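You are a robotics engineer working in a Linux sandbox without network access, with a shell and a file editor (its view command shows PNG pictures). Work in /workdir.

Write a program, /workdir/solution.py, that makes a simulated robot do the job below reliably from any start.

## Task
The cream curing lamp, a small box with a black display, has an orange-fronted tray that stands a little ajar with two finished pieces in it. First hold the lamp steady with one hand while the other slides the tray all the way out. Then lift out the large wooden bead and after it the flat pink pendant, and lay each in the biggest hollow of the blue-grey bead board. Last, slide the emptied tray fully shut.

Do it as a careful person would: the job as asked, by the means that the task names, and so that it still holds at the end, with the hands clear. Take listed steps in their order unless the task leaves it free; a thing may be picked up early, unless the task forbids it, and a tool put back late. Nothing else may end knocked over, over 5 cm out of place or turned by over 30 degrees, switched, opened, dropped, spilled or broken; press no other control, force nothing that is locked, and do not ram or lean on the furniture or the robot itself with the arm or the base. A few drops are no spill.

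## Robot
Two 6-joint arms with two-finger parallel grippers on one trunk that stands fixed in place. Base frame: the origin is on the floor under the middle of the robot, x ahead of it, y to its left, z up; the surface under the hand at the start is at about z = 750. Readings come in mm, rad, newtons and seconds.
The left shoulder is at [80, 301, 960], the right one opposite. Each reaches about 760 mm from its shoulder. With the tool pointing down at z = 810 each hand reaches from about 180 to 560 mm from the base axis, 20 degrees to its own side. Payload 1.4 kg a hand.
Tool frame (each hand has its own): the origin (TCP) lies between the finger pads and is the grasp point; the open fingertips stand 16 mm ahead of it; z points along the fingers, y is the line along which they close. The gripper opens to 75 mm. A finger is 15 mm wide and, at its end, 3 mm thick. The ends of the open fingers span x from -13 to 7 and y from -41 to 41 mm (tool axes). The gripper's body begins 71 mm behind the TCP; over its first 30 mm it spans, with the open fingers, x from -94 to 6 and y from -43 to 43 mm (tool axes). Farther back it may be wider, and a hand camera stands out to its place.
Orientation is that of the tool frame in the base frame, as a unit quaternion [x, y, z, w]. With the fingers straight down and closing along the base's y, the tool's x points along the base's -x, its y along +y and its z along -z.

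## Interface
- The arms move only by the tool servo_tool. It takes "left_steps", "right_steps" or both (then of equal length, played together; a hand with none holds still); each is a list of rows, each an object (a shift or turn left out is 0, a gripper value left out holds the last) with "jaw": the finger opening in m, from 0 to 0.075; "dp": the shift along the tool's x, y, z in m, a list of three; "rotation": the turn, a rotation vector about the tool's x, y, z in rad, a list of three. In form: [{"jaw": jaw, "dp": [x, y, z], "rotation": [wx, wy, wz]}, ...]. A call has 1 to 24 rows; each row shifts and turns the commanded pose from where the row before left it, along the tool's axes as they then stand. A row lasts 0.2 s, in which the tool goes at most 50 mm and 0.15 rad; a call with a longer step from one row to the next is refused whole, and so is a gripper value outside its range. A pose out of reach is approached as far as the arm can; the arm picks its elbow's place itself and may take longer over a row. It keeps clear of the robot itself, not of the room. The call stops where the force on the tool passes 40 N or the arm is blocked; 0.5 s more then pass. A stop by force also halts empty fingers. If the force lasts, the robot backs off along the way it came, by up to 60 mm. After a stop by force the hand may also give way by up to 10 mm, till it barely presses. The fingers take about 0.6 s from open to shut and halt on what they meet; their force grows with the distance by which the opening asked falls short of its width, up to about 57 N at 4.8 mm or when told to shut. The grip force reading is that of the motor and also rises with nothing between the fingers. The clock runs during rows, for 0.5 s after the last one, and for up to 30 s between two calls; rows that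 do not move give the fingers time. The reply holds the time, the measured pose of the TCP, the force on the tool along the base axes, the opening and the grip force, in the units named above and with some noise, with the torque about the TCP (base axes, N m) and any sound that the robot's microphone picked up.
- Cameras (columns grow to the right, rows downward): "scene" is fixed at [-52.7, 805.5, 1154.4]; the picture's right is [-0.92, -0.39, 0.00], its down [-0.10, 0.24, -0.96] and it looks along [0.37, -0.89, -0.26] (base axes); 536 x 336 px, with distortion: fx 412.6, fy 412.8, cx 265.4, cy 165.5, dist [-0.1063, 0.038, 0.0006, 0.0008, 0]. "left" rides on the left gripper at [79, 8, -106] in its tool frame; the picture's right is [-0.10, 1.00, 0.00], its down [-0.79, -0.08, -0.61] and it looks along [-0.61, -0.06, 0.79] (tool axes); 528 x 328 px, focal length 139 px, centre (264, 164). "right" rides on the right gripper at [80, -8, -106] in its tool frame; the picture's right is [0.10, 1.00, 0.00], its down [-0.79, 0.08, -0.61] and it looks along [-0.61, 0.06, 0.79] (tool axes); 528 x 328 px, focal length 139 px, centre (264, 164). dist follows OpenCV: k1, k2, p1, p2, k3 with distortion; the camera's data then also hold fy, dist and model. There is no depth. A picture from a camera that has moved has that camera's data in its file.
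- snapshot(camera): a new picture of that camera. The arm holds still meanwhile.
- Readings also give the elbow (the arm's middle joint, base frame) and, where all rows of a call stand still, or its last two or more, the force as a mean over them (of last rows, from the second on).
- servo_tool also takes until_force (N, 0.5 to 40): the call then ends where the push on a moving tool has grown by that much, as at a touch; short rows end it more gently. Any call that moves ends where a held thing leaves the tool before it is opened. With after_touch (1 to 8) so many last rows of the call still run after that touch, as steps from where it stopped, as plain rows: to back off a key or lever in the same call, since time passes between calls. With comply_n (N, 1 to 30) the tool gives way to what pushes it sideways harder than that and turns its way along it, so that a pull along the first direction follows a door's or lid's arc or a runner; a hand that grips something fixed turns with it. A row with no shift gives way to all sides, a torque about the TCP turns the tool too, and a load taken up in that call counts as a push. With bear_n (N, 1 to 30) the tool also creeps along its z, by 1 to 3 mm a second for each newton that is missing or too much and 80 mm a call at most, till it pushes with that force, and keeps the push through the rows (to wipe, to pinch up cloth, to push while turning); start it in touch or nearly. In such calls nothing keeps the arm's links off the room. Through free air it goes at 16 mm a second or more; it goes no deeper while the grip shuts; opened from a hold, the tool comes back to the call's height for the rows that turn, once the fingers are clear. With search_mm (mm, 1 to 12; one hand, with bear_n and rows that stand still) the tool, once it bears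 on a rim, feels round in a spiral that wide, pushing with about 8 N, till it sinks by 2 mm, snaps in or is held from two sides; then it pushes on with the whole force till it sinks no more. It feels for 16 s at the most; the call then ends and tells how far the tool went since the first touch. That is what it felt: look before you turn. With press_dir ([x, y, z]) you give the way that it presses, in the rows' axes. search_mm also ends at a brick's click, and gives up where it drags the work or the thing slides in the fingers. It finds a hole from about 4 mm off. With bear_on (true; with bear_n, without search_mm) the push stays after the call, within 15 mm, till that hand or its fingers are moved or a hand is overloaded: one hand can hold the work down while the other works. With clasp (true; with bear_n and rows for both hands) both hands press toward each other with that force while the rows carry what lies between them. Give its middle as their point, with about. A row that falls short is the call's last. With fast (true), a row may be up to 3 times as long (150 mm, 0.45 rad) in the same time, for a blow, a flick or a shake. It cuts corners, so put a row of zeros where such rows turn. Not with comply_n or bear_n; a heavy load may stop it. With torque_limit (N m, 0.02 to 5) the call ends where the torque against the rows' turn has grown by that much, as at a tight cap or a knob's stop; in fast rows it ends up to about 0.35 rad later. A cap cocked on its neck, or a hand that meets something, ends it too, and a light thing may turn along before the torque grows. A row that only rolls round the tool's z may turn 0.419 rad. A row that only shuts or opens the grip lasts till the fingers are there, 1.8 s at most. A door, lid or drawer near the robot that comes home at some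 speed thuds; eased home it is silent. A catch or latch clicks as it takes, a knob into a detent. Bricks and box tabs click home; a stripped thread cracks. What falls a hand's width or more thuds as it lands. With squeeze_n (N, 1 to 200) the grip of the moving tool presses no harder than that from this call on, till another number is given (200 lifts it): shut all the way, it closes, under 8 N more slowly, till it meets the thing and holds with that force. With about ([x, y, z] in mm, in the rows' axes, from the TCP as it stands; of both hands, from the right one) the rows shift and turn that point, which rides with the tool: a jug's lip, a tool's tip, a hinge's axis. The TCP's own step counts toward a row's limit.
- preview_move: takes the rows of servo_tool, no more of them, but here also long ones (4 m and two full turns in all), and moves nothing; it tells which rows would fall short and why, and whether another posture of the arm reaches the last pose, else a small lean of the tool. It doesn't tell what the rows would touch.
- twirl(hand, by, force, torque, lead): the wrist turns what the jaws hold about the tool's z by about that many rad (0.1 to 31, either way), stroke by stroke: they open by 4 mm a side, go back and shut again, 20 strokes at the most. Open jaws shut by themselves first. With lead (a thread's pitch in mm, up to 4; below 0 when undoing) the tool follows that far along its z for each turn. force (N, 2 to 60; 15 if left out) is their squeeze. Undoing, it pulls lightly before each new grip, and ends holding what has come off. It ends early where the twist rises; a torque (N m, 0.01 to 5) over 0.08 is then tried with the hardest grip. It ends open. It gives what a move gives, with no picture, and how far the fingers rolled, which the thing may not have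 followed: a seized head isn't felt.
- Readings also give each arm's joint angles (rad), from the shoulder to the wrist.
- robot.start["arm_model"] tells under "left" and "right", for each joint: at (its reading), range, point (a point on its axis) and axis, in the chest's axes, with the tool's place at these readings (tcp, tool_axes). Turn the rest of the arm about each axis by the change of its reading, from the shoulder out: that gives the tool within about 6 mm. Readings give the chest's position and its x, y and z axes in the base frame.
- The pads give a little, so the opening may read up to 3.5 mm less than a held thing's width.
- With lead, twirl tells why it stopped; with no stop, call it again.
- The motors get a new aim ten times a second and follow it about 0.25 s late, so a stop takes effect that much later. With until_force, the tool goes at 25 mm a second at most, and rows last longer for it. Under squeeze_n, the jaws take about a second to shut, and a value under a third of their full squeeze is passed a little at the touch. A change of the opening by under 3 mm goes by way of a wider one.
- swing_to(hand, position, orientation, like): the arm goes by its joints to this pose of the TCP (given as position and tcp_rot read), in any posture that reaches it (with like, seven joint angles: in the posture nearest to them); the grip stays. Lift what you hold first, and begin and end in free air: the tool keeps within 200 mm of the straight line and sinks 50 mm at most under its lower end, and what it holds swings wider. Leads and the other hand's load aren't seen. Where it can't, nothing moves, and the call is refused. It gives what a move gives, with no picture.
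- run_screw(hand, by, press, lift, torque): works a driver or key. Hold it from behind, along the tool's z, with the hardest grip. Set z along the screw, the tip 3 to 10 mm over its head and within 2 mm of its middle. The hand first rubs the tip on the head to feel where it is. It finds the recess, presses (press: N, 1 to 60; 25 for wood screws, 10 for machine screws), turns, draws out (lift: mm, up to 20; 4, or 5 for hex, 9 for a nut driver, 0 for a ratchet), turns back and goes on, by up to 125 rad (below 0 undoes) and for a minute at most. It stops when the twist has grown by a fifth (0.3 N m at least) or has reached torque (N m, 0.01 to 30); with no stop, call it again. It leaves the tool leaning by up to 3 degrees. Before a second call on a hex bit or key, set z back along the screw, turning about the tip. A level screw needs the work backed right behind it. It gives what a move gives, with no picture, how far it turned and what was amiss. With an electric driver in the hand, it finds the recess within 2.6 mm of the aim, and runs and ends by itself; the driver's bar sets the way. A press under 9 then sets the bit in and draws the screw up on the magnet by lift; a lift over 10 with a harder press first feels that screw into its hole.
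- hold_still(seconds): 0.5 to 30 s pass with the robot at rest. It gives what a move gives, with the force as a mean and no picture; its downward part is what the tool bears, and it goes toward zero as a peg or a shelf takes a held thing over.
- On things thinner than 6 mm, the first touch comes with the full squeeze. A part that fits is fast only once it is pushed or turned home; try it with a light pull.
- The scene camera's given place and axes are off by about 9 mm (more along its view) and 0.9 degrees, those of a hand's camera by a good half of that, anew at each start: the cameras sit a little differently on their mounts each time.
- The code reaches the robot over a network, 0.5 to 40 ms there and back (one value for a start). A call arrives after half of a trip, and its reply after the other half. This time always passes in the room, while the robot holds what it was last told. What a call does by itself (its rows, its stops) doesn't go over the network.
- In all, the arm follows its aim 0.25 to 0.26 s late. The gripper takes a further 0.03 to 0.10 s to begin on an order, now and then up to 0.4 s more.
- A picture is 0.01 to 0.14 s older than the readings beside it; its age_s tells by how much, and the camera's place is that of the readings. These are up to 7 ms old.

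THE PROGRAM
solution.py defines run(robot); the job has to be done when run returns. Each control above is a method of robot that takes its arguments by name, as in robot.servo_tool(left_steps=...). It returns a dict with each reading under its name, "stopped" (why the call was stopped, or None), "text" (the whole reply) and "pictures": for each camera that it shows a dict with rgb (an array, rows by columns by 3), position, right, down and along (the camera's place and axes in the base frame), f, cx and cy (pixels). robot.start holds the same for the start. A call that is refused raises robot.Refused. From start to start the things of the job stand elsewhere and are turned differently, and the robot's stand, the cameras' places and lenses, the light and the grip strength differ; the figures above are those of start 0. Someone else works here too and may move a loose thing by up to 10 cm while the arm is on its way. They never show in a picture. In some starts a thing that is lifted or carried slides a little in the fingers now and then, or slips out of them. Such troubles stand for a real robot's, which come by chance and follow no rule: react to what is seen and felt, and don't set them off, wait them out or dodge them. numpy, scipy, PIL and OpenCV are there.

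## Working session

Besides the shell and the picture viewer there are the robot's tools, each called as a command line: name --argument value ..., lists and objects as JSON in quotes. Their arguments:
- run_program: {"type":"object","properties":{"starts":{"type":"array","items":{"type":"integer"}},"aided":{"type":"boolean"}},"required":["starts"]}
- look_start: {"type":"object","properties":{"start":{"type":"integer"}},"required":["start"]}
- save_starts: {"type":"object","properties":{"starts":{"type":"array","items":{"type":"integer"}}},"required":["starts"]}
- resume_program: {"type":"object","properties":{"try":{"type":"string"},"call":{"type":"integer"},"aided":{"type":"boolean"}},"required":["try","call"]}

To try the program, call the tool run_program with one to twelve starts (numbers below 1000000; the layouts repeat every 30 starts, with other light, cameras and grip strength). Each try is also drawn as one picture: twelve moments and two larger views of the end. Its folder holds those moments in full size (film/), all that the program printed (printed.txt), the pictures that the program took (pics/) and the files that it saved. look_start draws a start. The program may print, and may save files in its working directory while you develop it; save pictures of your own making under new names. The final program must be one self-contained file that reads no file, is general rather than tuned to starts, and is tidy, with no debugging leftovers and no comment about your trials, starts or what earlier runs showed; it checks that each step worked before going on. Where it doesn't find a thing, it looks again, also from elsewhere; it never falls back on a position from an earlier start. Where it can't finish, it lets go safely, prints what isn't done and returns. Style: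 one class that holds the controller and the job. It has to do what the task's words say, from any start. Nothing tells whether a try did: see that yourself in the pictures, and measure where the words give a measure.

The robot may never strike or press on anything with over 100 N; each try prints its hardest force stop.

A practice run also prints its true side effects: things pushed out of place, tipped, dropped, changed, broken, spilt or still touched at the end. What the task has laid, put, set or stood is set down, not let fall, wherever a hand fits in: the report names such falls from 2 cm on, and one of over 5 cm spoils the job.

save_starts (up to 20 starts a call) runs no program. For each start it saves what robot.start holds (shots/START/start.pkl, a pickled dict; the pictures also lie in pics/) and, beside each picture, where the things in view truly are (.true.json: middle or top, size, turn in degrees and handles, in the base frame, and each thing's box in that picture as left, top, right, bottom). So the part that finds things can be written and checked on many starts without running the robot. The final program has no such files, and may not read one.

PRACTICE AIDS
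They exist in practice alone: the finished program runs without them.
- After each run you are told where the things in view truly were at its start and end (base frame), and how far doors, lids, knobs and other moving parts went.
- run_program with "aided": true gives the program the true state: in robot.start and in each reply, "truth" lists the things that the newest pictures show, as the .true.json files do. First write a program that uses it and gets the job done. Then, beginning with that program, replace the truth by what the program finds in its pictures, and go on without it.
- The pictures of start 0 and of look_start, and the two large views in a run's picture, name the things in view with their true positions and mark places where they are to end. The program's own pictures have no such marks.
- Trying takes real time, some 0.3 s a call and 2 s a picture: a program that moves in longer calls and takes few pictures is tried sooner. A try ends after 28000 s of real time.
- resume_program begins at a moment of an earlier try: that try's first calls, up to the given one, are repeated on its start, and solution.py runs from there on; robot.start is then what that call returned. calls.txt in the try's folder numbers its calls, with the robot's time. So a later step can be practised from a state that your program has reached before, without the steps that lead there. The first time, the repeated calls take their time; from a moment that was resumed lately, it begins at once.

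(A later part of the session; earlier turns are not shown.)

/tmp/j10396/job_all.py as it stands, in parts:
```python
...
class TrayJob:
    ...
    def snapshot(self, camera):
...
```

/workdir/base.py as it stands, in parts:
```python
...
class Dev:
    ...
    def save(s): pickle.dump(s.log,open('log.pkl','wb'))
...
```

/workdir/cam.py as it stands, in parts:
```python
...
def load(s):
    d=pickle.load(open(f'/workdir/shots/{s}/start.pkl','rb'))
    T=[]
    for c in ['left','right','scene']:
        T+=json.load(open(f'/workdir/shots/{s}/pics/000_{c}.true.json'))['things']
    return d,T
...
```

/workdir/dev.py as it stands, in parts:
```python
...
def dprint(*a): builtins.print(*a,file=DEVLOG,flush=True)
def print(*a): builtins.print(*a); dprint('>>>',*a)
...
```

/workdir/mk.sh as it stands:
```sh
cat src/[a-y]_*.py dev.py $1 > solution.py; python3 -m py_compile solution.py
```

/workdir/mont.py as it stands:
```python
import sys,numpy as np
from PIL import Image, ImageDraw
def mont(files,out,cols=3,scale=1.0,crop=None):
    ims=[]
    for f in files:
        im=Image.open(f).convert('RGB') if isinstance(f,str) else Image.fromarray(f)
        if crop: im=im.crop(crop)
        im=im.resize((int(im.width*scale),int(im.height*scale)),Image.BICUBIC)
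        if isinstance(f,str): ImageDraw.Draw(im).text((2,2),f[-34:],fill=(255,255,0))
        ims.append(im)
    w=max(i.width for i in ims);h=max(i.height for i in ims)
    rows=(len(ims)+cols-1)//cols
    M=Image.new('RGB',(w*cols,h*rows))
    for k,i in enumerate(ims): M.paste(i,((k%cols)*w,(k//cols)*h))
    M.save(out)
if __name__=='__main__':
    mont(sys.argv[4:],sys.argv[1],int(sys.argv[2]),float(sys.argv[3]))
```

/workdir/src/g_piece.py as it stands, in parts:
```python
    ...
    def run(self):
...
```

View /tmp/m.png

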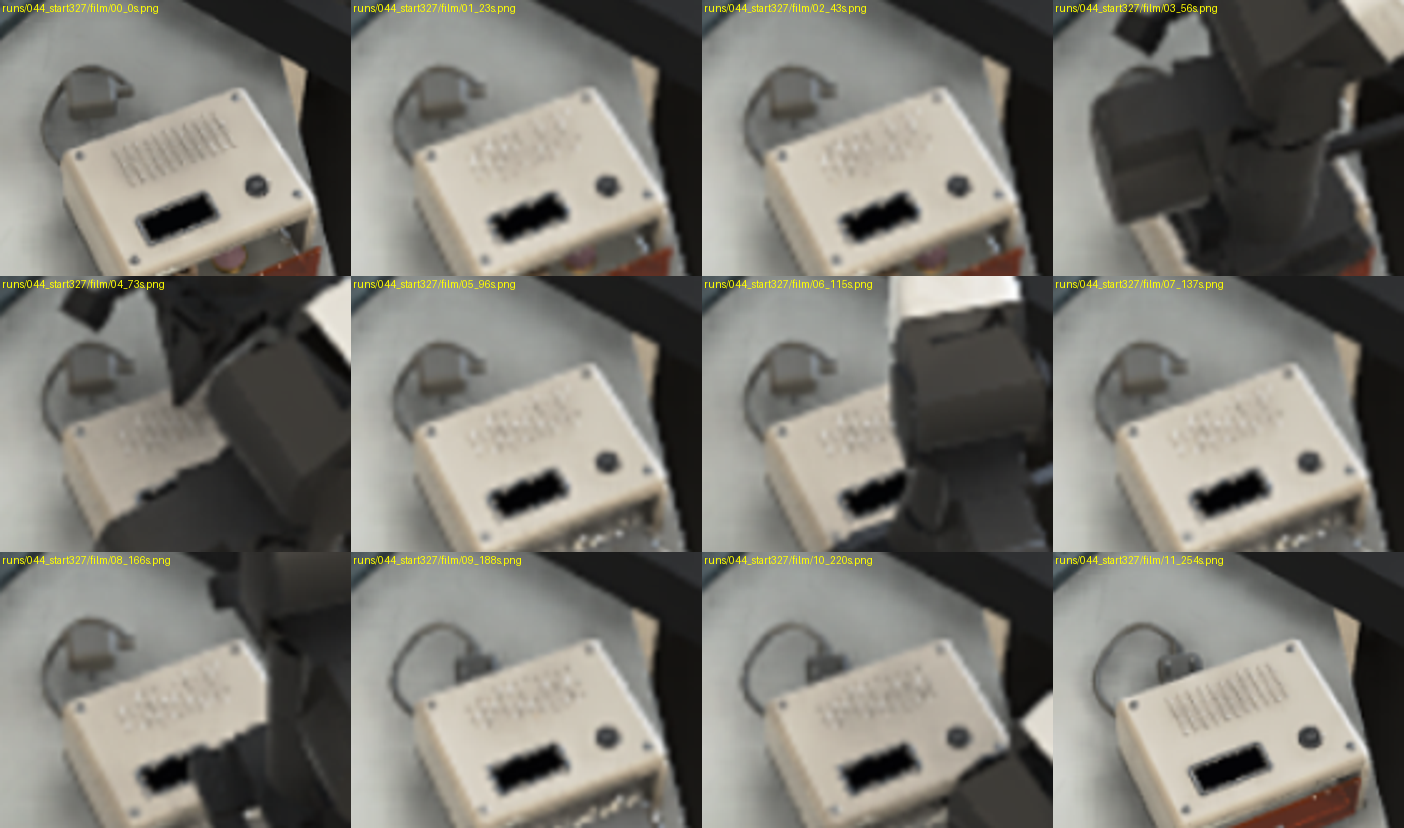

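View /tmp/m2.png

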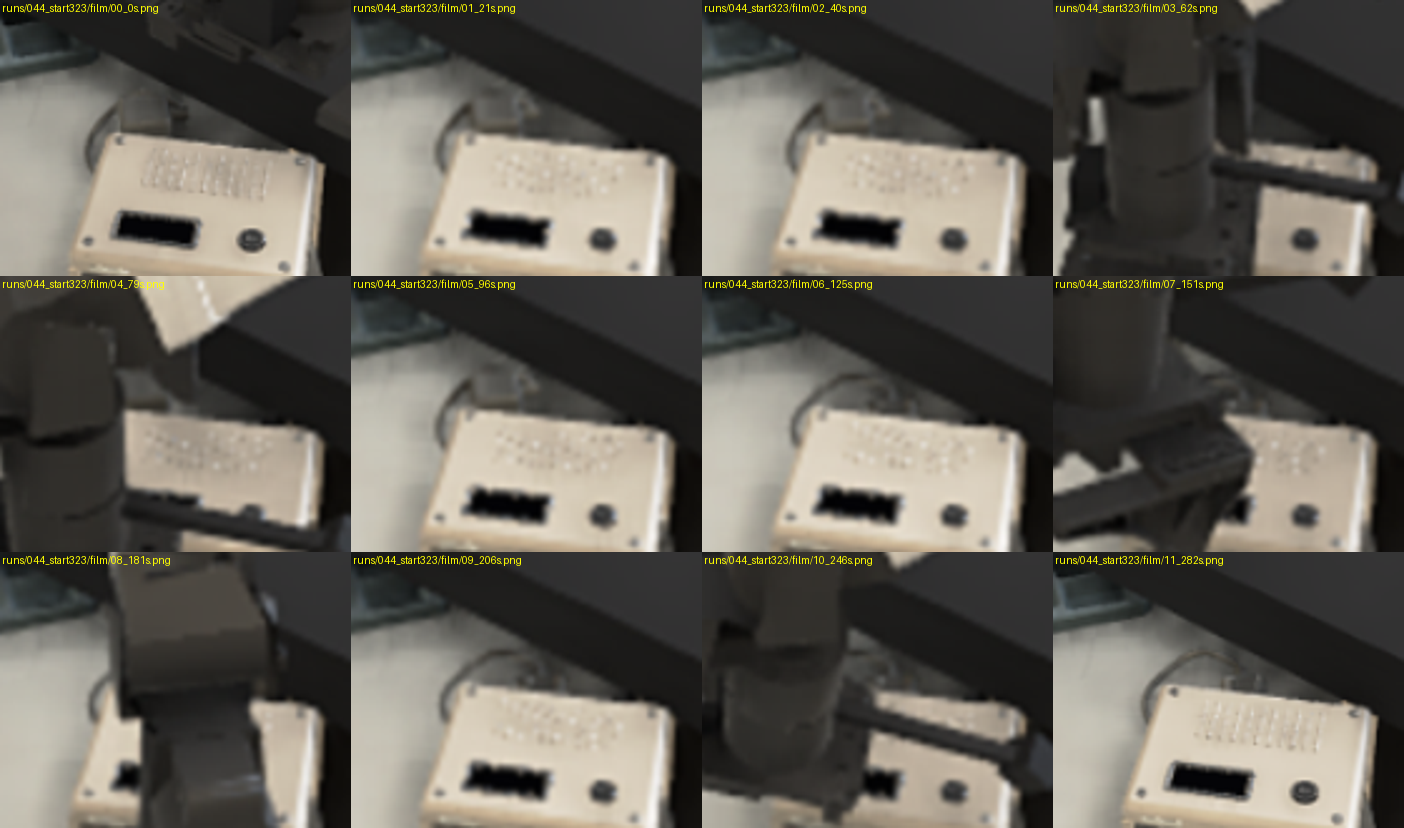

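```bash
cd /workdir && sed -n 50,85p runs/044_start323/calls.txt | cut -c1-200; echo; sed -n 80,125p runs/044_start327/calls.txt | cut -c1-200; cat dev.py
```

```text
50 110.4 s servo_tool
51 111.5 s servo_tool
52 113.2 s servo_tool
53 114.0 s servo_tool
54 115.9 s servo_tool
55 117.2 s servo_tool
56 119.4 s servo_tool
57 124.9 s servo_tool
58 127.4 s servo_tool
59 127.4 s snapshot
60 129.5 s servo_tool
61 129.5 s snapshot
62 130.9 s servo_tool
63 132.1 s servo_tool
64 133.8 s servo_tool
65 134.6 s servo_tool
66 135.3 s servo_tool
67 136.6 s servo_tool
68 139.0 s servo_tool
69 140.5 s servo_tool
70 140.5 s snapshot
71 142.7 s servo_tool
72 147.5 s servo_tool
73 147.5 s snapshot
74 150.7 s servo_tool
75 152.7 s hold_still
76 152.7 s snapshot
77 155.3 s hold_still
78 156.2 s swing_to
79 157.7 s servo_tool
80 159.7 s hold_still
81 159.7 s snapshot
82 165.1 s servo_tool
83 165.8 s swing_to
84 170.4 s servo_tool
85 170.4 s snapshot

80 166.2 s hold_still
81 166.2 s snapshot
82 168.2 s servo_tool
83 170.3 s hold_still
84 170.3 s snapshot
85 172.4 s servo_tool
86 174.4 s servo_tool
87 176.2 s servo_tool
88 176.9 s servo_tool
89 178.8 s servo_tool
90 180.4 s servo_tool
91 182.5 s servo_tool
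92 188.0 s servo_tool
93 189.4 s servo_tool
94 189.4 s snapshot
95 191.5 s servo_tool
96 191.5 s snapshot
97 193.0 s servo_tool
98 194.5 s servo_tool
99 196.3 s servo_tool
100 197.0 s servo_tool
101 198.0 s servo_tool
102 199.5 s servo_tool
103 201.9 s servo_tool
104 204.4 s servo_tool
105 204.4 s snapshot
106 208.5 s servo_tool
107 212.7 s servo_tool
108 212.7 s snapshot
109 215.8 s servo_tool
110 215.8 s snapshot
111 217.1 s servo_tool
112 218.5 s servo_tool
113 220.4 s servo_tool
114 225.8 s servo_tool
115 227.3 s servo_tool
116 229.7 s servo_tool
117 231.2 s servo_tool
118 233.4 s servo_tool
119 238.9 s servo_tool
120 238.9 s snapshot
121 244.6 s servo_tool
122 247.5 s servo_tool
123 249.9 s servo_tool
124 249.9 s snapshot
125 251.5 s servo_tool


import pickle, traceback, builtins
np.set_printoptions(suppress=True, precision=1, linewidth=200)
DEVLOG=open('dev.txt','w')
def dprint(*a): builtins.print(*a,file=DEVLOG,flush=True)
def print(*a): builtins.print(*a); dprint('>>>',*a)
class Logged:
    def __init__(s, r): s.r=r; s.start=r.start; s.Refused=r.Refused; s.log=[('start',{},r.start)]; s.truth={}; s.moves=[]; s.now=[]; s.take(r.start)
    def take(s,r):
        if r.get('pictures'): s.now=r.get('truth',[]) or []
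        for t in r.get('truth',[]) or []: s.truth[t['name']]=t
    def __getattr__(s,n):
        def f(**k):
            r=getattr(s.r,n)(**k); s.log.append((n,k,r)); s.take(r)
            if r.get('stopped') or 'sound' in r['text'] or 'short' in r['text']: dprint('  !!',len(s.log)-1,n,r.get('stopped'),[l for l in r['text'].split('\n') if not l.startswith(('left_','right_','chest','time','truth'))][:4])
            return r
        return f
class DevJob(TrayJob):
    def say(s,*a): dprint('[%d t%.0f]'%(len(s.robot.log)-1,s.readings['time_s']),*[round(float(x),1) if isinstance(x,float) else x for x in a])
    def snap(s): return {'state':s.state.copy(),'travel':s.travel,'cov':s.covariance.copy(),'found':set(s.found)}
    def note(s,view,thing,fit):
        s.say('see',view.camera,thing,'OK' if fit else '--',' '.join('%.2f/%d/%.2f/d%.0f%s'%(f.quality,f.support,f.likeness,f.d2,'g'*int(f.grazing)) for f in s.fits if f is fit or f is s.fits[0]),*(('trav',fit and fit.travel and float(fit.travel),s.robot.truth.get('uv lamp tray',{}).get('now')) if thing=='lamp' else ()))
        s.robot.log.append(('state',{'thing':thing,'ok':bool(fit)},s.snap()))
    def note2(s,tag,hand,goal):
        s.say(tag,hand,'miss(lamp axes)',s.miss(hand,goal)@s.frame('lamp')[:3,:3],'F',np.array(s.readings[hand+'_contact_force'])@s.frame('lamp')[:3,:3],'slant',slant(goal)/DEG,'w',s.jaws[hand])
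        s.robot.log.append(('note',{'tag':tag,'hand':hand},{'goal':goal,'tool':s.tool(hand),**s.snap()}))
    def note4(s,hand,before,path,slack):
        s.robot.moves.append(dict(i=len(s.robot.log)-1,hand=hand,q0=before[0],c0=before[1],s0=before[2],path=path,slack=slack,q=s.joints[hand],c=s.command[hand],s=s.sides[hand],off=s.offsets(hand).copy(),held=bool(s.holds(hand)),lamp=s.frame('lamp')))
    def note3(s,view,name,place,places,near,radius):
        T=[np.array(t['centre']) for t in s.robot.now if t['name']==('large wooden bead' if name=='bead' else 'resin pendant')]
        e=min([s.where(place)-t for t in T],key=np.linalg.norm) if place and T else None
        sh=[' '.join('%.2f'%x for x in h[1:]) for h in getattr(view,'shapes',[]) if h[0]==name]
        s.say('piece',view.camera,name,*((place.on,place.at,'loop',place.loop and place.loop/DEG,'err',e,len(places)) if place else ('--',)),sh[:3])
        s.robot.log.append(('piece',{'name':name,'near':near,'radius':radius,'place':place and vars(place).copy()},s.snap()))
def run(robot):
    R=Logged(robot); J=DevJob(R)
    try: dev_main(J)
    except Exception: print(traceback.format_exc())
    finally: pickle.dump(R.log,open('log.pkl','wb')); pickle.dump(R.moves,open('moves.pkl','wb'))
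```

```bash
cd /workdir && python3 -c "
from mont import mont
import glob
f=[x for x in sorted(glob.glob('runs/044_start323/pics/*.png')) if 50<int(x.split('/')[-1][:3])<95]
mont(f,'/tmp/m.png',3,0.9)
"; ls runs/044_start327/pics/*.png | tr '\n' ' '
```

```text
runs/044_start327/pics/000_left.png runs/044_start327/pics/000_right.png runs/044_start327/pics/000_scene.png runs/044_start327/pics/006_right.png runs/044_start327/pics/010_right.png runs/044_start327/pics/014_left.png runs/044_start327/pics/017_left.png runs/044_start327/pics/023_right.png runs/044_start327/pics/030_left.png runs/044_start327/pics/032_left.png runs/044_start327/pics/050_left.png runs/044_start327/pics/053_left.png runs/044_start327/pics/060_right.png runs/044_start327/pics/063_right.png runs/044_start327/pics/066_right.png runs/044_start327/pics/080_right.png runs/044_start327/pics/082_right.png runs/044_start327/pics/093_right.png runs/044_start327/pics/096_left.png runs/044_start327/pics/101_right.png runs/044_start327/pics/104_right.png runs/044_start327/pics/107_right.png runs/044_start327/pics/119_right.png runs/044_start327/pics/121_right.png runs/044_start327/pics/131_right.png runs/044_start327/pics/135_left.png runs/044_start327/pics/137_left.png runs/044_start327/pics/149_left.png runs/044_start327/pics/154_right.png runs/044_start327/pics/156_right.png 
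```

View /tmp/m.png

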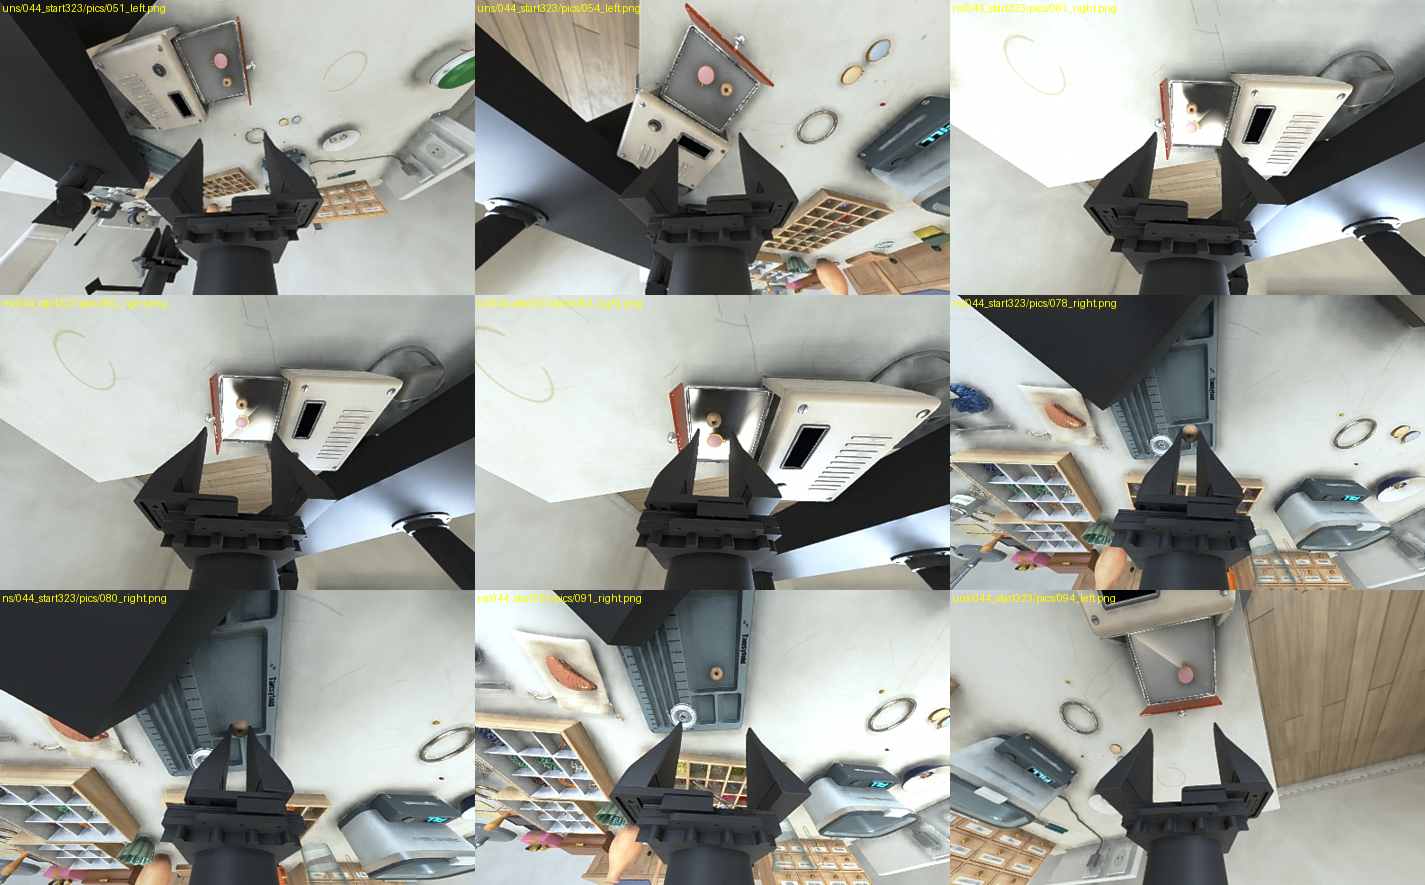

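```bash
cd /workdir && cat m1.py br.sh && cat > m5.py <<'EOF'
def dev_main(J):
    note2=J.note2
    def peek(tag,hand,goal):
        note2(tag,hand,goal)
        if tag in ('lower','pick','gripped','leaned','hold','hook','front'):
            r=J.robot.snapshot(camera='scene')
            for t in r.get('truth',[]):
                if t['name'] in ('uv resin lamp plug','uv resin lamp cord','uv resin lamp','uv lamp tray'):
                    dprint('      ',{k:v for k,v in t.items() if k not in ('box','size','handles')})
    J.note2=peek
    J.run()
EOF
sh mk.sh m5.py; cat src/b_geom.py
```

```text
def dev_main(J): J.run()
# run, from log index, to log index
grep -v " see \|lower \|bend\|relay\|steady" runs/$1/dev.txt | sed "s/ \['.*//; s/miss(lamp axes)/m/" | awk -v a=$2 -v b=$3 '{ if (match($0,/^\[[0-9]+/)) i=substr($0,2,RLENGTH-1)+0; if (i>=a && i<=b) print }' | cut -c1-150


# ---------------------------------------------------------------- geometry

def pose(x=0.0, y=0.0, z=0.0, yaw=0.0, pitch=0.0, roll=0.0):
    """4x4 poses from numbers or arrays."""
    v = np.stack(np.broadcast_arrays(x, y, z, yaw, pitch, roll), -1).astype(float)
    frames = np.zeros(v.shape[:-1] + (4, 4))
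    turns = Rotation.from_euler("ZYX", v[..., 3:].reshape(-1, 3)).as_matrix()
    frames[..., :3, :3] = turns.reshape(v.shape[:-1] + (3, 3))
    frames[..., :3, 3] = v[..., :3]
    frames[..., 3, 3] = 1.0
    return frames


def from_axes(axes, origin):
    frame = pose(*origin)
    frame[:3, :3] = Rotation.from_matrix(np.transpose(axes)).as_matrix()
    return frame


def from_twist(twist):
    return from_axes(Rotation.from_rotvec(twist[3:6]).as_matrix().T, twist[:3])


def twist_between(a, b):
    """Shift and rotation vector that lead from pose a to pose b, in a's axes."""
    step = np.linalg.solve(a, b)
    return np.r_[step[:3, 3], Rotation.from_matrix(step[:3, :3]).as_rotvec()]


def carry(frame, points):
    """Points given in a frame (or in a stack of frames), expressed in its parent."""
    points = np.asarray(points, float)
    origin = frame[..., :3, 3]
    return points @ np.swapaxes(frame[..., :3, :3], -1, -2) + (origin[..., None, :] if points.ndim > 1 else origin)


def local(frame, points):
    return (np.asarray(points, float) - frame[:3, 3]) @ frame[:3, :3]


def wrap(angle):
    return (angle + np.pi) % (2 * np.pi) - np.pi


def within(area, x, y, grow=0.0):
    return (x > area[0] - grow) & (x < area[1] + grow) & (y > area[2] - grow) & (y < area[3] + grow)


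def block(area, bottom, top):
    return np.array([[area[0], area[2], bottom], [area[1], area[3], top]])


def resting(on, thing, x, y, z):
    """A place for a piece: what it lies on, and where in that thing's frame."""
    return SimpleNamespace(on=on, thing=thing, at=np.array([x, y, z], float), loop=None, room=None)


def slid(box, travel):
    return box - [0.0, travel, 0.0]


def box_distance(points, box, rounding=0.0):
    """Signed distance of points from a box with rounded edges."""
    out = np.abs(points - box.mean(0)) - ((box[1] - box[0]) / 2 - rounding)
    return np.linalg.norm(np.maximum(out, 0), axis=-1) + np.minimum(out.max(-1), 0) - rounding


def behind_box(points, eye, box):
    """Whether the box stands between each point and the eye."""
    ray = eye - points + 1e-9
    a, b = (box[0] - points) / ray, (box[1] - points) / ray
    enter, leave = np.minimum(a, b).max(-1), np.maximum(a, b).min(-1)
    return (enter < leave) & (leave > 0.01) & (enter < 1)


# ---------------------------------------------------------------- arms

def arm_model(start, hand):
    model = start["arm_model"][hand]
    chest = from_axes(start["chest axes"], start["chest position"])
    points = carry(chest, np.array(model["point"])[JOINTS])
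    axes = np.array(model["axis"])[JOINTS] @ chest[:3, :3].T
    axes /= np.linalg.norm(axes, axis=1, keepdims=True)
    screws = np.zeros((6, 4, 4))
    screws[:, :3, :3] = np.cross(np.eye(3), axes[:, None])
    screws[:, :3, 3] = np.cross(points, axes)
    return SimpleNamespace(at=np.array(model["at"])[JOINTS], limits=np.array(model["range"])[JOINTS].T,
                           points=points, axes=axes, screws=screws, base=points[0, :2],
                           tool=chest @ from_axes(model["tool_axes"], model["tcp"]))


def forward(arm, q):
    """Tool pose, joint points and joint axes at the angles q (..., 6)."""
    frame = np.broadcast_to(np.eye(4), q.shape[:-1] + (4, 4))
    points, axes = [], []
    for i, screw in enumerate(arm.screws):
        points.append(carry(frame, arm.points[i]))
        axes.append(frame[..., :3, :3] @ arm.axes[i])
        angle = (q[..., i] - arm.at[i])[..., None, None]
        frame = frame @ (np.eye(4) + np.sin(angle) * screw + (1 - np.cos(angle)) * (screw @ screw))
    return frame @ arm.tool, np.stack(points, -2), np.stack(axes, -2)


def inverse(arm, goal, q=None, margin=0.0):
    """Joint angles for tool poses (..., 4, 4), and how far they miss."""
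    if q is None:
        wrist = carry(goal, WRIST)[..., :2] - arm.base
        azimuth = np.arctan2(wrist[..., 1], wrist[..., 0])
        roll = wrap(azimuth - np.arctan2(-goal[..., 1, 0], -goal[..., 0, 0]))
        q = np.zeros(azimuth.shape + (6,)) + [0.0, 0.6, 1.3, 1.1, np.pi / 2, 0.0]
        q[..., 0], q[..., 5] = azimuth * arm.axes[0, 2], roll * arm.axes[0, 2]
    for _ in range(14):
        q = np.clip(q, arm.limits[0] + margin, arm.limits[1] - margin)
        tool, points, axes = forward(arm, q)
        turn = np.cross(tool[..., :3, :3], goal[..., :3, :3], axis=-2).sum(-1) / 2
        error = np.concatenate([goal[..., :3, 3] - tool[..., :3, 3], 200 * turn], -1)
        rows = np.concatenate([np.cross(axes, tool[..., None, :3, 3] - points), 200 * axes], -1)
        step = np.linalg.solve(rows @ np.swapaxes(rows, -1, -2) + 60 * np.eye(6), rows @ error[..., None])[..., 0]
        reached, q = q, q + step / np.maximum(1, np.abs(step).max(-1, keepdims=True) / 0.4)
    return reached, np.linalg.norm(error, axis=-1)


def joint_lags(arm, q):
    """By how much the joints trail their command: by friction, either way, and by the arm's weight."""
    reach = np.linalg.norm(forward(arm, q)[0][:2, 3] - arm.base)
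    drag = np.array([0.2, 0.15 + reach / 900, 0.05 + reach / 1600, 0.2, 0.25, 0.25])
    sag = np.array([0.0, 0.0, -reach / 2500, 0.0, 0.0, 0.0])
    return drag * DEG, sag * DEG


def joint_errors(arm, q):
    """Covariance of errors of the joints that turn the tool by some degrees, yet shift it by millimetres only."""
    tool, points, axes = forward(arm, q)
    shifts = np.cross(axes, tool[:3, 3] - points) / 7.0
    return np.linalg.inv(shifts @ shifts.T + np.eye(6) / (2 * DEG) ** 2)


def eased(steps):
    """Shares of a way of so many steps that set off and arrive slowly."""
    return (1 - np.cos(np.linspace(0, np.pi, int(1.3 * steps) + 2)[1:])) / 2


# Tool frame: the wrist centre, and the middle of the rounded fingertips.
WRIST = (-44.0, 0.0, -166.0)
TIP = (1.5, 0.0, 11.0)
TIP_RADIUS = 5.0
# Sections of a finger: z, x of its sloping edge, thickness.
FINGER = np.array([[16, -1, 2.5], [12, -4.2, 3], [4, -11.6, 4.2], [-6, -20.2, 5.8], [-16, -29.3, 8],
                   [-26, -39, 12], [-40, -60, 18], [-50, -90, 23], [-68, -90, 30]])
# Spheres (x, y, z, radius) that cover the gripper's body, the wrist and the camera.
HAND_SPHERES = np.array([[x, y, -73, 24] for x in (-72, -44, -16) for y in (-32, 0, 32)]
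                        + [[-44, 0, -115, 35], [-44, 0, -150, 35], [10, 0, -133, 14], [35, 0, -133, 14],
                           [58, 0, -133, 14], [82, 0, -122, 27]], float)
ARM_RADII = np.r_[HAND_SPHERES[:, 3], 40, 40, 40, 52, 42, 42, 42, 48, 42, 44]


def finger_points(jaw, count=16):
    """Points along the four long edges of both fingers, shaped (2, n, 3)."""
    z = 16 - 84 * np.linspace(0, 1, count) ** 1.7
    slope, thick = (np.interp(-z, -FINGER[:, 0], FINGER[:, i]) for i in (1, 2))
    flat = np.interp(z, [12, 16], [7, 4])
    finger = np.vstack([np.c_[x, jaw / 2 + y, z] for x in (flat, slope) for y in (0 * z, thick)])
    return np.stack([finger, finger * [1, -1, 1]])


def arm_spheres(arm, q):
    """Centres of the spheres, of ARM_RADII, that cover an arm but for its fingertips."""
    tool, points, axes = forward(arm, q)
    shoulder, elbow, pitch = (points[..., i, :] for i in (1, 2, 3))
    links = [a + t * (b - a) for a, b in ((shoulder, elbow), (elbow, pitch)) for t in (0.25, 0.5, 0.75, 1.0)]
    motors = [carry(tool, WRIST) + reach * axes[..., 4, :] for reach in (0.0, 50.0)]
    return np.concatenate([carry(tool, HAND_SPHERES[:, :3]), np.stack(links + motors, -2)], -2)


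def tool_pose(x, y, z, yaw, lean=0.0, tilt=0.0, point=TIP):
    """The tool with a point of it at x, y, z: fingers down, camera looking toward yaw, leaning that way."""
    return pose(x, y, z, yaw, -lean, tilt) @ np.diag([-1.0, 1, -1, 1]) @ pose(*(-np.array(point)))


def raised(goal, height=TRANSIT):
    """The tool straight above a pose, with its fingertips at that height."""
    return pose(z=height - carry(goal, TIP)[..., 2]) @ goal


def slant(goal):
    return np.arccos(np.clip(-goal[..., 2, 2], -1, 1))


def crowding(gap, wanted):
    """Cost of a clearance: none from the wanted gap on, too much at touch."""
    return 1.5 * COST_LIMIT * (np.maximum(wanted - gap, 0) / wanted) ** 2


def arm_gap(spheres, others):
    """Least distance of an arm from the other in one or more postures; the robot keeps more room round the wrists."""
    radii, others = ARM_RADII + np.r_[np.zeros(len(ARM_RADII) - 3), 18, 18, 18], others.reshape(-1, 3)
    squares = (spheres ** 2).sum(-1)[..., None] + (others ** 2).sum(-1) - 2 * spheres @ others.T
    return (np.sqrt(np.maximum(squares, 0)) - radii[:, None] - np.resize(radii, len(others))).min((-1, -2))
```

run_program --starts '[323,327]' --aided true

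```text
start 323: the program ran to its end; ended at 243 s after 141 calls; force stops 0; side effects: none; picture: runs/045_start323/film.png
truly, at the start (base frame, mm): uv resin lamp middle [273.0, -35.0, 790.0], turned 118.0 degrees; uv lamp tray middle [310.0, -15.0, 768.0], slid to 20.0 (shut 0.0, open 95.0); large wooden bead middle [320.0, -35.0, 771.0], turned 118.0 degrees; near bead board big well top [218.0, -365.0, 754.0], turned -35.0 degrees; resin pendant middle [298.0, -5.0, 766.0], turned 118.0 degrees; uv lamp start key middle [280.0, 14.0, 829.0], slid to -0.0 (shut 0.0, open 2.0); uv resin lamp plug middle [194.0, -149.0, 771.0], turned -134.0 degrees; uv resin lamp cord middle [214.0, -148.0, 770.0]; clear elastic spool middle [263.0, -472.0, 770.0], turned -35.0 degrees; near bead board middle [192.0, -402.0, 757.0], turned -35.0 degrees; metal bangle middle [520.0, -152.0, 753.0], turned -135.0 degrees; cleaner start key middle [624.0, -260.0, 801.0], slid to -0.0 (shut 0.0, open 2.0); long steel tweezers middle [495.0, -566.0, 780.0], turned 2.0 degrees; pouch drawstring middle [176.0, -576.0, 753.0]; tweezer arm middle [494.0, -577.0, 780.0], turned to -0.0 degrees (shut 0.0, open 8.0); pine bead tray middle [484.0, -574.0, 763.0], turned -135.0 degrees
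truly, at the end (base frame, mm): uv resin lamp middle [273.0, -35.0, 790.0], turned 118.0 degrees; uv lamp tray middle [292.0, -25.0, 768.0], slid to -0.0 (shut 0.0, open 95.0); large wooden bead middle [245.0, -384.0, 761.0], turned -33.0 degrees; near bead board big well top [218.0, -365.0, 754.0], turned -34.0 degrees; resin pendant middle [198.0, -354.0, 756.0], turned 93.0 degrees; clear elastic spool middle [263.0, -472.0, 770.0], turned -35.0 degrees; near bead board middle [192.0, -402.0, 757.0], turned -34.0 degrees; pouch drawstring middle [176.0, -576.0, 753.0]; hair claw jaw middle [107.0, -567.0, 767.0], turned to -0.0 degrees (shut 0.0, open 38.0); orange segment hair claw middle [109.0, -566.0, 757.0], turned -135.0 degrees; cotton drawstring pouch middle [108.0, -579.0, 752.0], its own corners [[98.0, -502.0, 756.0], [30.0, -573.0, 756.0], [108.0, -652.0, 750.0], [175.0, -592.0, 752.0]], 100% lying open; long steel tweezers middle [495.0, -566.0, 780.0], turned 2.0 degrees; tweezer arm middle [494.0, -577.0, 780.0], turned to -0.0 degrees (shut 0.0, open 8.0); uv resin lamp plug middle [194.0, -149.0, 771.0], turned -134.0 degrees; uv resin lamp cord middle [214.0, -148.0, 770.0]; pine bead tray middle [484.0, -574.0, 763.0], turned -135.0 degrees
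truly, parts that move: uv lamp tray slides from 0 (shut) to 95 (open) mm: 20 at the start, -0 to 95 on the way, -0 at the end; uv lamp start key slides from 0 (shut) to 2 (open) mm: -0 at the start, -0 to -0 on the way, -0 at the end; cleaner start key slides from 0 (shut) to 2 (open) mm: -0 at the start, -0 to -0 on the way, -0 at the end; tweezer arm turns from 0 (shut) to 8 (open) degrees: -0 at the start, -0 to -0 on the way, -0 at the end; hair claw jaw turns from 0 (shut) to 38 (open) degrees: -0 at the start, -0 to -0 on the way, -0 at the end; cleaner lid turns from 0 (shut) to 102 (open) degrees: -0 at the start, -0 to -0 on the way, -0 at the end; dial turns from 0 (shut) to 355 (open) degrees: 0 at the start, 0 to 0 on the way, 0 at the end
The job is done.

start 327: the program ran to its end; ended at 260 s after 143 calls; force stops 0; side effects: uv lamp plug tipped; uv lamp plug was pushed out of place; picture: runs/045_start327/film.png
truly, at the start (base frame, mm): uv resin lamp middle [322.0, -11.0, 790.0], turned 153.0 degrees; uv lamp tray middle [341.0, 27.0, 768.0], slid to 20.0 (shut 0.0, open 95.0); large wooden bead middle [361.0, 17.0, 771.0], turned 153.0 degrees; near bead board big well top [274.0, -395.0, 754.0], turned -180.0 degrees; resin pendant middle [325.0, 29.0, 766.0], turned 153.0 degrees; uv lamp start key middle [300.0, 34.0, 829.0], slid to -0.0 (shut 0.0, open 2.0); uv resin lamp plug middle [281.0, -137.0, 771.0], turned -134.0 degrees; uv resin lamp cord middle [303.0, -133.0, 770.0]; white triangle scoop middle [368.0, -307.0, 770.0], turned 26.0 degrees; near bead board middle [274.0, -350.0, 757.0], turned -180.0 degrees; clear elastic spool middle [175.0, -332.0, 770.0], turned 180.0 degrees; metal bangle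 middle [555.0, -117.0, 753.0], turned -135.0 degrees; resin pendant middle [613.0, -41.0, 752.0], turned -105.0 degrees; cleaner start key middle [660.0, -224.0, 801.0], slid to -0.0 (shut 0.0, open 2.0)
truly, at the end (base frame, mm): uv resin lamp middle [320.0, -11.0, 790.0], turned 152.0 degrees; uv lamp tray middle [331.0, 8.0, 768.0], slid to -0.0 (shut 0.0, open 95.0); large wooden bead middle [302.0, -394.0, 761.0], turned 102.0 degrees; near bead board big well top [274.0, -395.0, 754.0], turned -180.0 degrees; resin pendant middle [255.0, -387.0, 756.0], turned -12.0 degrees; near bead board middle [274.0, -350.0, 757.0], turned -180.0 degrees; clear elastic spool middle [175.0, -332.0, 770.0], turned 180.0 degrees; pouch drawstring middle [211.0, -540.0, 753.0]; white triangle scoop middle [368.0, -307.0, 770.0], turned 26.0 degrees; hair claw jaw middle [142.0, -532.0, 767.0], turned to -0.0 degrees (shut 0.0, open 38.0); orange segment hair claw middle [144.0, -530.0, 757.0], turned -135.0 degrees; cotton drawstring pouch middle [143.0, -543.0, 752.0], its own corners [[133.0, -467.0, 756.0], [65.0, -538.0, 756.0], [144.0, -616.0, 750.0], [211.0, -557.0, 752.0]], 100% lying open; pouch drawstring middle [124.0, -614.0, 752.0]; long steel tweezers middle [530.0, -531.0, 780.0], turned 2.0 degrees; brown bead strand middle [177.0, -673.0, 760.0]; lid middle [21.0, -622.0, 815.0], turned -135.0 degrees
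truly, parts that move: uv lamp tray slides from 0 (shut) to 95 (open) mm: 20 at the start, -0 to 95 on the way, -0 at the end; uv lamp start key slides from 0 (shut) to 2 (open) mm: -0 at the start, -0 to -0 on the way, -0 at the end; cleaner start key slides from 0 (shut) to 2 (open) mm: -0 at the start, -0 to -0 on the way, -0 at the end; tweezer arm turns from 0 (shut) to 8 (open) degrees: -0 at the start, -0 to -0 on the way, -0 at the end; dial turns from 0 (shut) to 355 (open) degrees: 0 at the start, 0 to 0 on the way, 0 at the end; hair claw jaw turns from 0 (shut) to 38 (open) degrees: -0 at the start, -0 to -0 on the way, -0 at the end
The job is done.
```

```bash
cd /workdir && grep -v " see \|bend\|piece" runs/045_start327/dev.txt | sed "s/'name': //; s/uv resin //; s/miss(lamp axes)/m/" | cut -c1-170 | awk '/^      /{ if ($0 ~ /tray|cord/) next; if ($0==last[$1$2]) next; last[$1$2]=$0 } {print}' | head -90
```

```text
[23 t30] plan 0.5 left [ 4.6  7.6  3.1  0.  -0.1 -0. ] [10.8 40.2 94.6] 0.2
[32 t53] hold right m [-0.5  0.   0.1] F [ 2.1  1.9 11.6] slant 11.5 w 0.0
       {'lamp', 'centre': [322.0, -11.0, 790.0], 'yaw': 153.0, 'tilt': 0, 'foot_top_z': [750.0, 829.0]}
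       {'lamp plug', 'centre': [281.0, -137.0, 771.0], 'yaw': -134.0, 'tilt': 1, 'foot_top_z': [750.0, 793.0]}
[42 t62] hook left m [ 0.  -0.1  0.5] F [0.7 0.2 2.5] slant 5.8 w 40.0
[45 t64] under way left m [ 0.1 -1.5 -0. ] F [-4.2  1.7 -1.1] slant 6.6 w 40.0
[48 t71] leaned left m [ 0.5  3.2 -0.2] F [4.9 3.9 0.1] slant 8.5 w 40.0
[69 t98] relay [490. -10.   0.] 69.94574 7.6 0.6
[69 t98] relay [470. -60.   0.] 66.44574 8.1 0.1
[69 t98] relay [430. -90.   0.] 47.437992 14.0 1.1
[69 t98] relay [530. -40.   0.] 53.937992 8.4 1.9
[69 t98] relay [480.  40.   0.] 43.445744 9.3 3.1
[69 t98] carry right 8.1 8.1 0.1 []
[76 t114] steady left 17.2 [64.3 22.5 92.7] 0.8
[88 t126] lower right m [ 1.   0.2 -4.7] F [ 0.6 -0.2  1.6] slant 5.7 w 34.7
[91 t127] pick right m [ 0.1  0.5 -2.6] F [-1.8 -8.8 -0.7] slant 5.7 w 34.7
[94 t128] gripped right m [-0.1 -0.5 -1.2] F [1.  0.2 0.9] slant 5.7 w 18.2
[108 t145] lower right m [-0.6 -0.1 -1. ] F [-0.1  1.5  1.9] slant 5.7 w 18.2
[111 t146] lay right m [-0.7 -0.7 -0.6] F [-1.8  0.2  0.3] slant 5.7 w 18.2
[128 t160] carry right 1.2 0.8 0.2 []
[134 t172] steady left 75.6 [64.8 18.7 92.6] 0.8
[145 t184] lower right m [ 0.7  0.9 -1.8] F [0.3 3.2 1.6] slant 11.5 w 42.6
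[148 t184] pick right m [ 0.2  1.9 -1.9] F [-0.7 -3.3  1. ] slant 11.5 w 42.6
[151 t186] gripped right m [-1.4  1.1 -1. ] F [0.7 3.6 0. ] slant 11.5 w 25.5
       {'lamp', 'centre': [320.0, -11.0, 790.0], 'yaw': 152.0, 'tilt': 0, 'foot_top_z': [750.0, 829.0]}
       {'lamp plug', 'centre': [281.0, -97.0, 774.0], 'yaw': 132.0, 'tilt': 173, 'foot_top_z': [750.0, 797.0]}
[166 t204] lower right m [ 0.6 -0.3 -1.4] F [0.  0.5 2.5] slant 11.5 w 25.8
[169 t205] lay right m [ 0.7 -0.3 -1. ] F [-1.3  0.9  0.7] slant 11.5 w 25.8
[183 t219] shut plan 0.6 left [-22.4  37.6  -3.1   0.2  -0.3   0.1   0.1]
[183 t219] shut plan 11.4 right [48.  39.8  0.2  0.1  0.1 -0.1 -0.3]
[189 t228] front left m [ 0.9  0.4 -1.6] F [-0.6  1.   1.7] slant 24.0 w 0.0
[194 t237] leaned left m [ 1.6 -3.1 -0.4] F [-4.2 -1.  -1.8] slant 20.6 w 0.0
>>> The job is done.
```

```bash
cd /workdir && grep -v " see \|bend\|piece" runs/045_start323/dev.txt | sed "s/'name': //; s/uv resin //; s/miss(lamp axes)/m/" | cut -c1-170 | grep -v "^      " | head -90
```

```text
[24 t31] plan 1.1 left [ 2.9  7.9  3.2  0.1 -0.1 -0. ] [-14.9  44.8  94.5] 0.3
[34 t52] hold right m [ 0.4 -0.7  2.7] F [-3.7  5.4 15. ] slant 14.6 w 0.0
[44 t61] hook left m [ 1.1 -0.7 -1.4] F [3.6 1.1 1. ] slant 6.1 w 40.0
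[47 t63] under way left m [ 1.8 -2.1 -1.8] F [4.7 3.5 0.5] slant 6.2 w 40.0
[50 t70] leaned left m [-0.5  3.1  0.4] F [4.9 5.2 0.9] slant 6.3 w 40.3
[67 t88] carry right 3.9 0.4 -0.0 []
[73 t102] steady left 24.6 [62.4 11.9 94.1] 0.4
[82 t109] lower right m [ 0.1 -1.1 -3.4] F [-2.3  5.7  1.3] slant 0.0 w 34.9
[85 t110] pick right m [-0.1 -0.8 -4.7] F [-1.4  4.4 -0.2] slant 0.0 w 34.9
[88 t111] gripped right m [ 0.1 -0.2 -4.3] F [ 0.7 -2.9  1.3] slant 0.0 w 17.9
[103 t130] lower right m [ 0.9  0.5 -4.9] F [0.2 0.7 2.4] slant 5.7 w 17.9
[106 t130] lay right m [ 1.4  0.5 -5.2] F [0.2 0.  0.2] slant 5.7 w 17.9
[123 t143] carry right 12.9 0.7 0.1 []
[128 t154] steady left 21.9 [63.9  3.3 93.4] 0.6
[137 t161] lower right m [-0.1  0.1 -2. ] F [ 0.3 -0.8  1.7] slant 5.7 w 43.2
[140 t162] pick right m [ 0.1 -0.3 -2. ] F [ 1.2 -4.4 -0.1] slant 5.7 w 43.2
[143 t164] gripped right m [-0.3  0.7 -1.5] F [ 1.2 -2.3  0.4] slant 5.7 w 25.6
[161 t180] lower right m [ 0.6  0.4 -2.7] F [-0.7  1.1  4.2] slant 5.7 w 25.6
[164 t181] lower right m [ 0.9 -0.7 -2. ] F [-1.1 -3.2  1.4] slant 5.7 w 25.6
[167 t182] lay right m [ 1.  -0.7 -2. ] F [-0.5 -2.   1.8] slant 5.7 w 25.6
[181 t196] shut plan 0.7 left [-21.   40.2  -3.    0.   -0.3   0.2  -0.1]
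[181 t196] shut plan 3.5 right [44.3 37.6  0.   0.4  0.3  0.3 -0.2]
[190 t214] front left m [ 1.   0.8 -1.8] F [2.1 2.9 1.8] slant 29.2 w 0.0
[195 t224] leaned left m [ 1.4 -1.8  0.2] F [-6.6 -4.7 -1.2] slant 17.2 w 0.0
>>> The job is done.
```

```bash
cd /workdir && awk '$2>175 && $2<192' runs/045_start327/calls.txt; python3 - <<'EOF'
import pickle,numpy as np
np.set_printoptions(suppress=True,precision=2,linewidth=200)
L=pickle.load(open('runs/045_start327/log.pkl','rb'))
for i in range(140,156):
    n,k,r=L[i]
    if n in('note','state','piece'): print(i,n,k if n=='note' else ''); continue
    print(i,n,{a:(len(b) if isinstance(b,list) else b) for a,b in k.items()},r['time_s'],np.array(r['right_position']),r['right_gripper_width'],r['right_grasp_force'],r['right_contact_force'])
    if n=='snapshot':
        for t in r.get('truth',[]):
            if t['name'] in('resin pendant',) and t['centre'][2]>760: print('    ',t)
EOF
ls runs/045_start327/pics/*right.png | tail -12
```

```text
91 176.2 s servo_tool
92 178.3 s hold_still
93 178.3 s snapshot
94 180.1 s servo_tool
95 182.3 s servo_tool
96 183.5 s servo_tool
97 183.5 s snapshot
98 184.2 s servo_tool
99 184.3 s snapshot
100 186.2 s servo_tool
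101 186.2 s snapshot
102 187.8 s servo_tool
103 189.9 s servo_tool
runs/045_start327/pics/072_right.png
runs/045_start327/pics/087_right.png
runs/045_start327/pics/089_right.png
runs/045_start327/pics/100_right.png
runs/045_start327/pics/108_right.png
runs/045_start327/pics/111_right.png
runs/045_start327/pics/114_right.png
runs/045_start327/pics/129_right.png
runs/045_start327/pics/131_right.png
runs/045_start327/pics/141_right.png
runs/045_start327/pics/166_right.png
runs/045_start327/pics/168_right.pngTraceback (most recent call last):
  File "<stdin>", line 7, in <module>
KeyError: 'time_s'
```

```bash
cd /workdir && cat > solution.py <<'EOF'
import numpy as np
from PIL import Image
def show(robot,tag,cam='right'):
    r=robot.snapshot(camera=cam)
    Image.fromarray(r['pictures'][cam]['rgb']).save(f'x_{tag}.png')
    T=r['truth']+robot.snapshot(camera='scene')['truth']
    out={}
    for t in T:
        if t['name'] in ('uv resin lamp plug','uv resin lamp') or t['name']=='resin pendant' and t['centre'][2]>760:
            out[t['name']]=(t['centre'],t['yaw'],t.get('tilt'),t.get('foot_top_z'))
    print('   ',tag,out)
def tell(r):
    print(r['time_s'],r['right_position'],r['right_gripper_width'],r['right_grasp_force'],r['right_contact_force'],r['stopped'])
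def run(robot):
    show(robot,'a')
    for w in (36,32,29):
        tell(robot.servo_tool(right_steps=[{'jaw':w/1000}],squeeze_n=200))
        show(robot,str(w))
    tell(robot.servo_tool(right_steps=[{'jaw':0.0}],squeeze_n=4))
    show(robot,'s4')
    tell(robot.servo_tool(right_steps=[{'jaw':0.0}],squeeze_n=7))
    show(robot,'s7')
    tell(robot.servo_tool(right_steps=[{'jaw':0.0}],squeeze_n=12))
    show(robot,'s12')
    tell(robot.servo_tool(right_steps=[{'dp':[0,0,-0.003]}]*6))
    show(robot,'up')
EOF
```

```text
(no output)
```

resume_program --try "045_start327" --call 99 --aided true

```text
start 327: the program ran to its end; ended at 193 s after 23 calls; force stops 0; side effects: uv lamp plug tipped; uv lamp plug was pushed out of place; pendant is still touched; picture: runs/046_start327/film.png
truly, at the start (base frame, mm): uv resin lamp middle [322.0, -11.0, 790.0], turned 153.0 degrees; uv lamp tray middle [341.0, 27.0, 768.0], slid to 20.0 (shut 0.0, open 95.0); large wooden bead middle [361.0, 17.0, 771.0], turned 153.0 degrees; near bead board big well top [274.0, -395.0, 754.0], turned -180.0 degrees; resin pendant middle [325.0, 29.0, 766.0], turned 153.0 degrees; uv lamp start key middle [300.0, 34.0, 829.0], slid to -0.0 (shut 0.0, open 2.0); uv resin lamp plug middle [281.0, -137.0, 771.0], turned -134.0 degrees; uv resin lamp cord middle [303.0, -133.0, 770.0]; white triangle scoop middle [368.0, -307.0, 770.0], turned 26.0 degrees; near bead board middle [274.0, -350.0, 757.0], turned -180.0 degrees; clear elastic spool middle [175.0, -332.0, 770.0], turned 180.0 degrees; metal bangle middle [555.0, -117.0, 753.0], turned -135.0 degrees; resin pendant middle [613.0, -41.0, 752.0], turned -105.0 degrees; cleaner start key middle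 [660.0, -224.0, 801.0], slid to -0.0 (shut 0.0, open 2.0)
truly, at the end (base frame, mm): uv resin lamp middle [321.0, -11.0, 790.0], turned 152.0 degrees; uv lamp tray middle [376.0, 92.0, 768.0], slid to 94.5 (shut 0.0, open 95.0); large wooden bead middle [302.0, -394.0, 761.0], turned 102.0 degrees; near bead board big well top [274.0, -395.0, 754.0], turned -180.0 degrees; resin pendant middle [352.0, 89.0, 774.0], turned 152.0 degrees; uv lamp start key middle [300.0, 34.0, 829.0], slid to -0.0 (shut 0.0, open 2.0); uv resin lamp plug middle [276.0, -103.0, 774.0], turned 143.0 degrees; uv resin lamp cord middle [302.0, -138.0, 763.0]; resin pendant middle [613.0, -41.0, 752.0], turned -105.0 degrees; metal bangle middle [555.0, -117.0, 753.0], turned -135.0 degrees; resin pendant middle [645.0, -24.0, 752.0], turned -130.0 degrees; white triangle scoop middle [368.0, -307.0, 770.0], turned 26.0 degrees; cleaner start key middle [660.0, -224.0, 801.0], slid to -0.0 (shut 0.0, open 2.0); near bead board middle [274.0, -350.0, 757.0], turned -180.0 degrees
truly, parts that move: uv lamp tray slides from 0 (shut) to 95 (open) mm: 20 at the start, 20 to 95 on the way, 94.5 at the end; uv lamp start key slides from 0 (shut) to 2 (open) mm: -0 at the start, -0 to -0 on the way, -0 at the end; cleaner start key slides from 0 (shut) to 2 (open) mm: -0 at the start, -0 to -0 on the way, -0 at the end; tweezer arm turns from 0 (shut) to 8 (open) degrees: -0 at the start, -0 to -0 on the way, -0 at the end
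    a {'uv resin lamp': ([322.0, -11.0, 790.0], 153.0, 0, [750.0, 829.0]), 'resin pendant': ([360.0, 96.0, 766.0], 153.0, 0, [764.0, 768.0]), 'uv resin lamp plug': ([281.0, -137.0, 771.0], -134.0, 1, [750.0, 793.0])}
185.2 [352.6, 109.5, 786.3] 35.6 0.1 [1.0, 0.4, 1.2] None
    36 {'uv resin lamp': ([322.0, -10.0, 791.0], 152.0, 1, [750.0, 831.0]), 'resin pendant': ([360.0, 96.0, 765.0], 152.0, 1, [763.0, 768.0]), 'uv resin lamp plug': ([276.0, -103.0, 773.0], 143.0, 174, [750.0, 797.0])}
186.1 [352.4, 109.7, 786.9] 31.6 0.0 [3.2, 4.3, 0.4] None
    32 {'uv resin lamp': ([321.0, -11.0, 790.0], 152.0, 0, [750.0, 830.0]), 'resin pendant': ([358.0, 96.0, 766.0], 152.0, 0, [764.0, 768.0]), 'uv resin lamp plug': ([276.0, -103.0, 774.0], 143.0, 172, [750.0, 798.0])}
187.2 [352.3, 109.9, 786.9] 29.4 0.0 [2.0, 2.9, 0.5] None
    29 {'uv resin lamp': ([321.0, -11.0, 790.0], 152.0, 0, [750.0, 829.0]), 'resin pendant': ([358.0, 96.0, 766.0], 152.0, 0, [764.0, 768.0]), 'uv resin lamp plug': ([276.0, -103.0, 774.0], 143.0, 172, [750.0, 798.0])}
188.3 [351.9, 110.1, 786.9] 26.3 3.3 [2.4, 2.8, 0.6] None
    s4 {'uv resin lamp': ([321.0, -11.0, 790.0], 152.0, 0, [750.0, 829.0]), 'resin pendant': ([357.0, 97.0, 767.0], 152.0, 3, [763.0, 770.0]), 'uv resin lamp plug': ([276.0, -103.0, 774.0], 143.0, 172, [750.0, 798.0])}
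189.7 [351.7, 110.2, 786.9] 25.8 6.7 [1.2, 1.3, 1.0] None
    s7 {'uv resin lamp': ([321.0, -11.0, 790.0], 152.0, 0, [750.0, 829.0]), 'resin pendant': ([357.0, 97.0, 767.0], 152.0, 3, [763.0, 770.0]), 'uv resin lamp plug': ([276.0, -103.0, 774.0], 143.0, 172, [750.0, 798.0])}
191.2 [352.4, 109.9, 787.0] 25.8 10.9 [3.8, 6.0, 1.5] None
    s12 {'uv resin lamp': ([321.0, -11.0, 790.0], 152.0, 0, [750.0, 830.0]), 'resin pendant': ([357.0, 97.0, 767.0], 152.0, 3, [763.0, 770.0]), 'uv resin lamp plug': ([276.0, -103.0, 774.0], 143.0, 172, [750.0, 798.0])}
193.2 [348.5, 102.4, 794.0] 25.8 11.1 [-5.5, -5.6, -1.3] None
    up {'uv resin lamp': ([321.0, -11.0, 790.0], 152.0, 0, [750.0, 829.0]), 'resin pendant': ([352.0, 89.0, 774.0], 152.0, 4, [770.0, 777.0]), 'uv resin lamp plug': ([276.0, -103.0, 774.0], 143.0, 172, [750.0, 798.0])}
```

```bash
cd /workdir && ls runs/046_start327 && python3 -c "
from mont import mont
f=['runs/046_start327/x_%s.png'%t for t in ('a','36','32','29','s4','up')]
mont(f,'/tmp/m.png',3,2.6,crop=(174,80,354,220))
"
```

```text
calls.txt
film
film.png
pics
printed.txt
solution.py
x_29.png
x_32.png
x_36.png
x_a.png
x_s12.png
x_s4.png
x_s7.png
x_up.png
```

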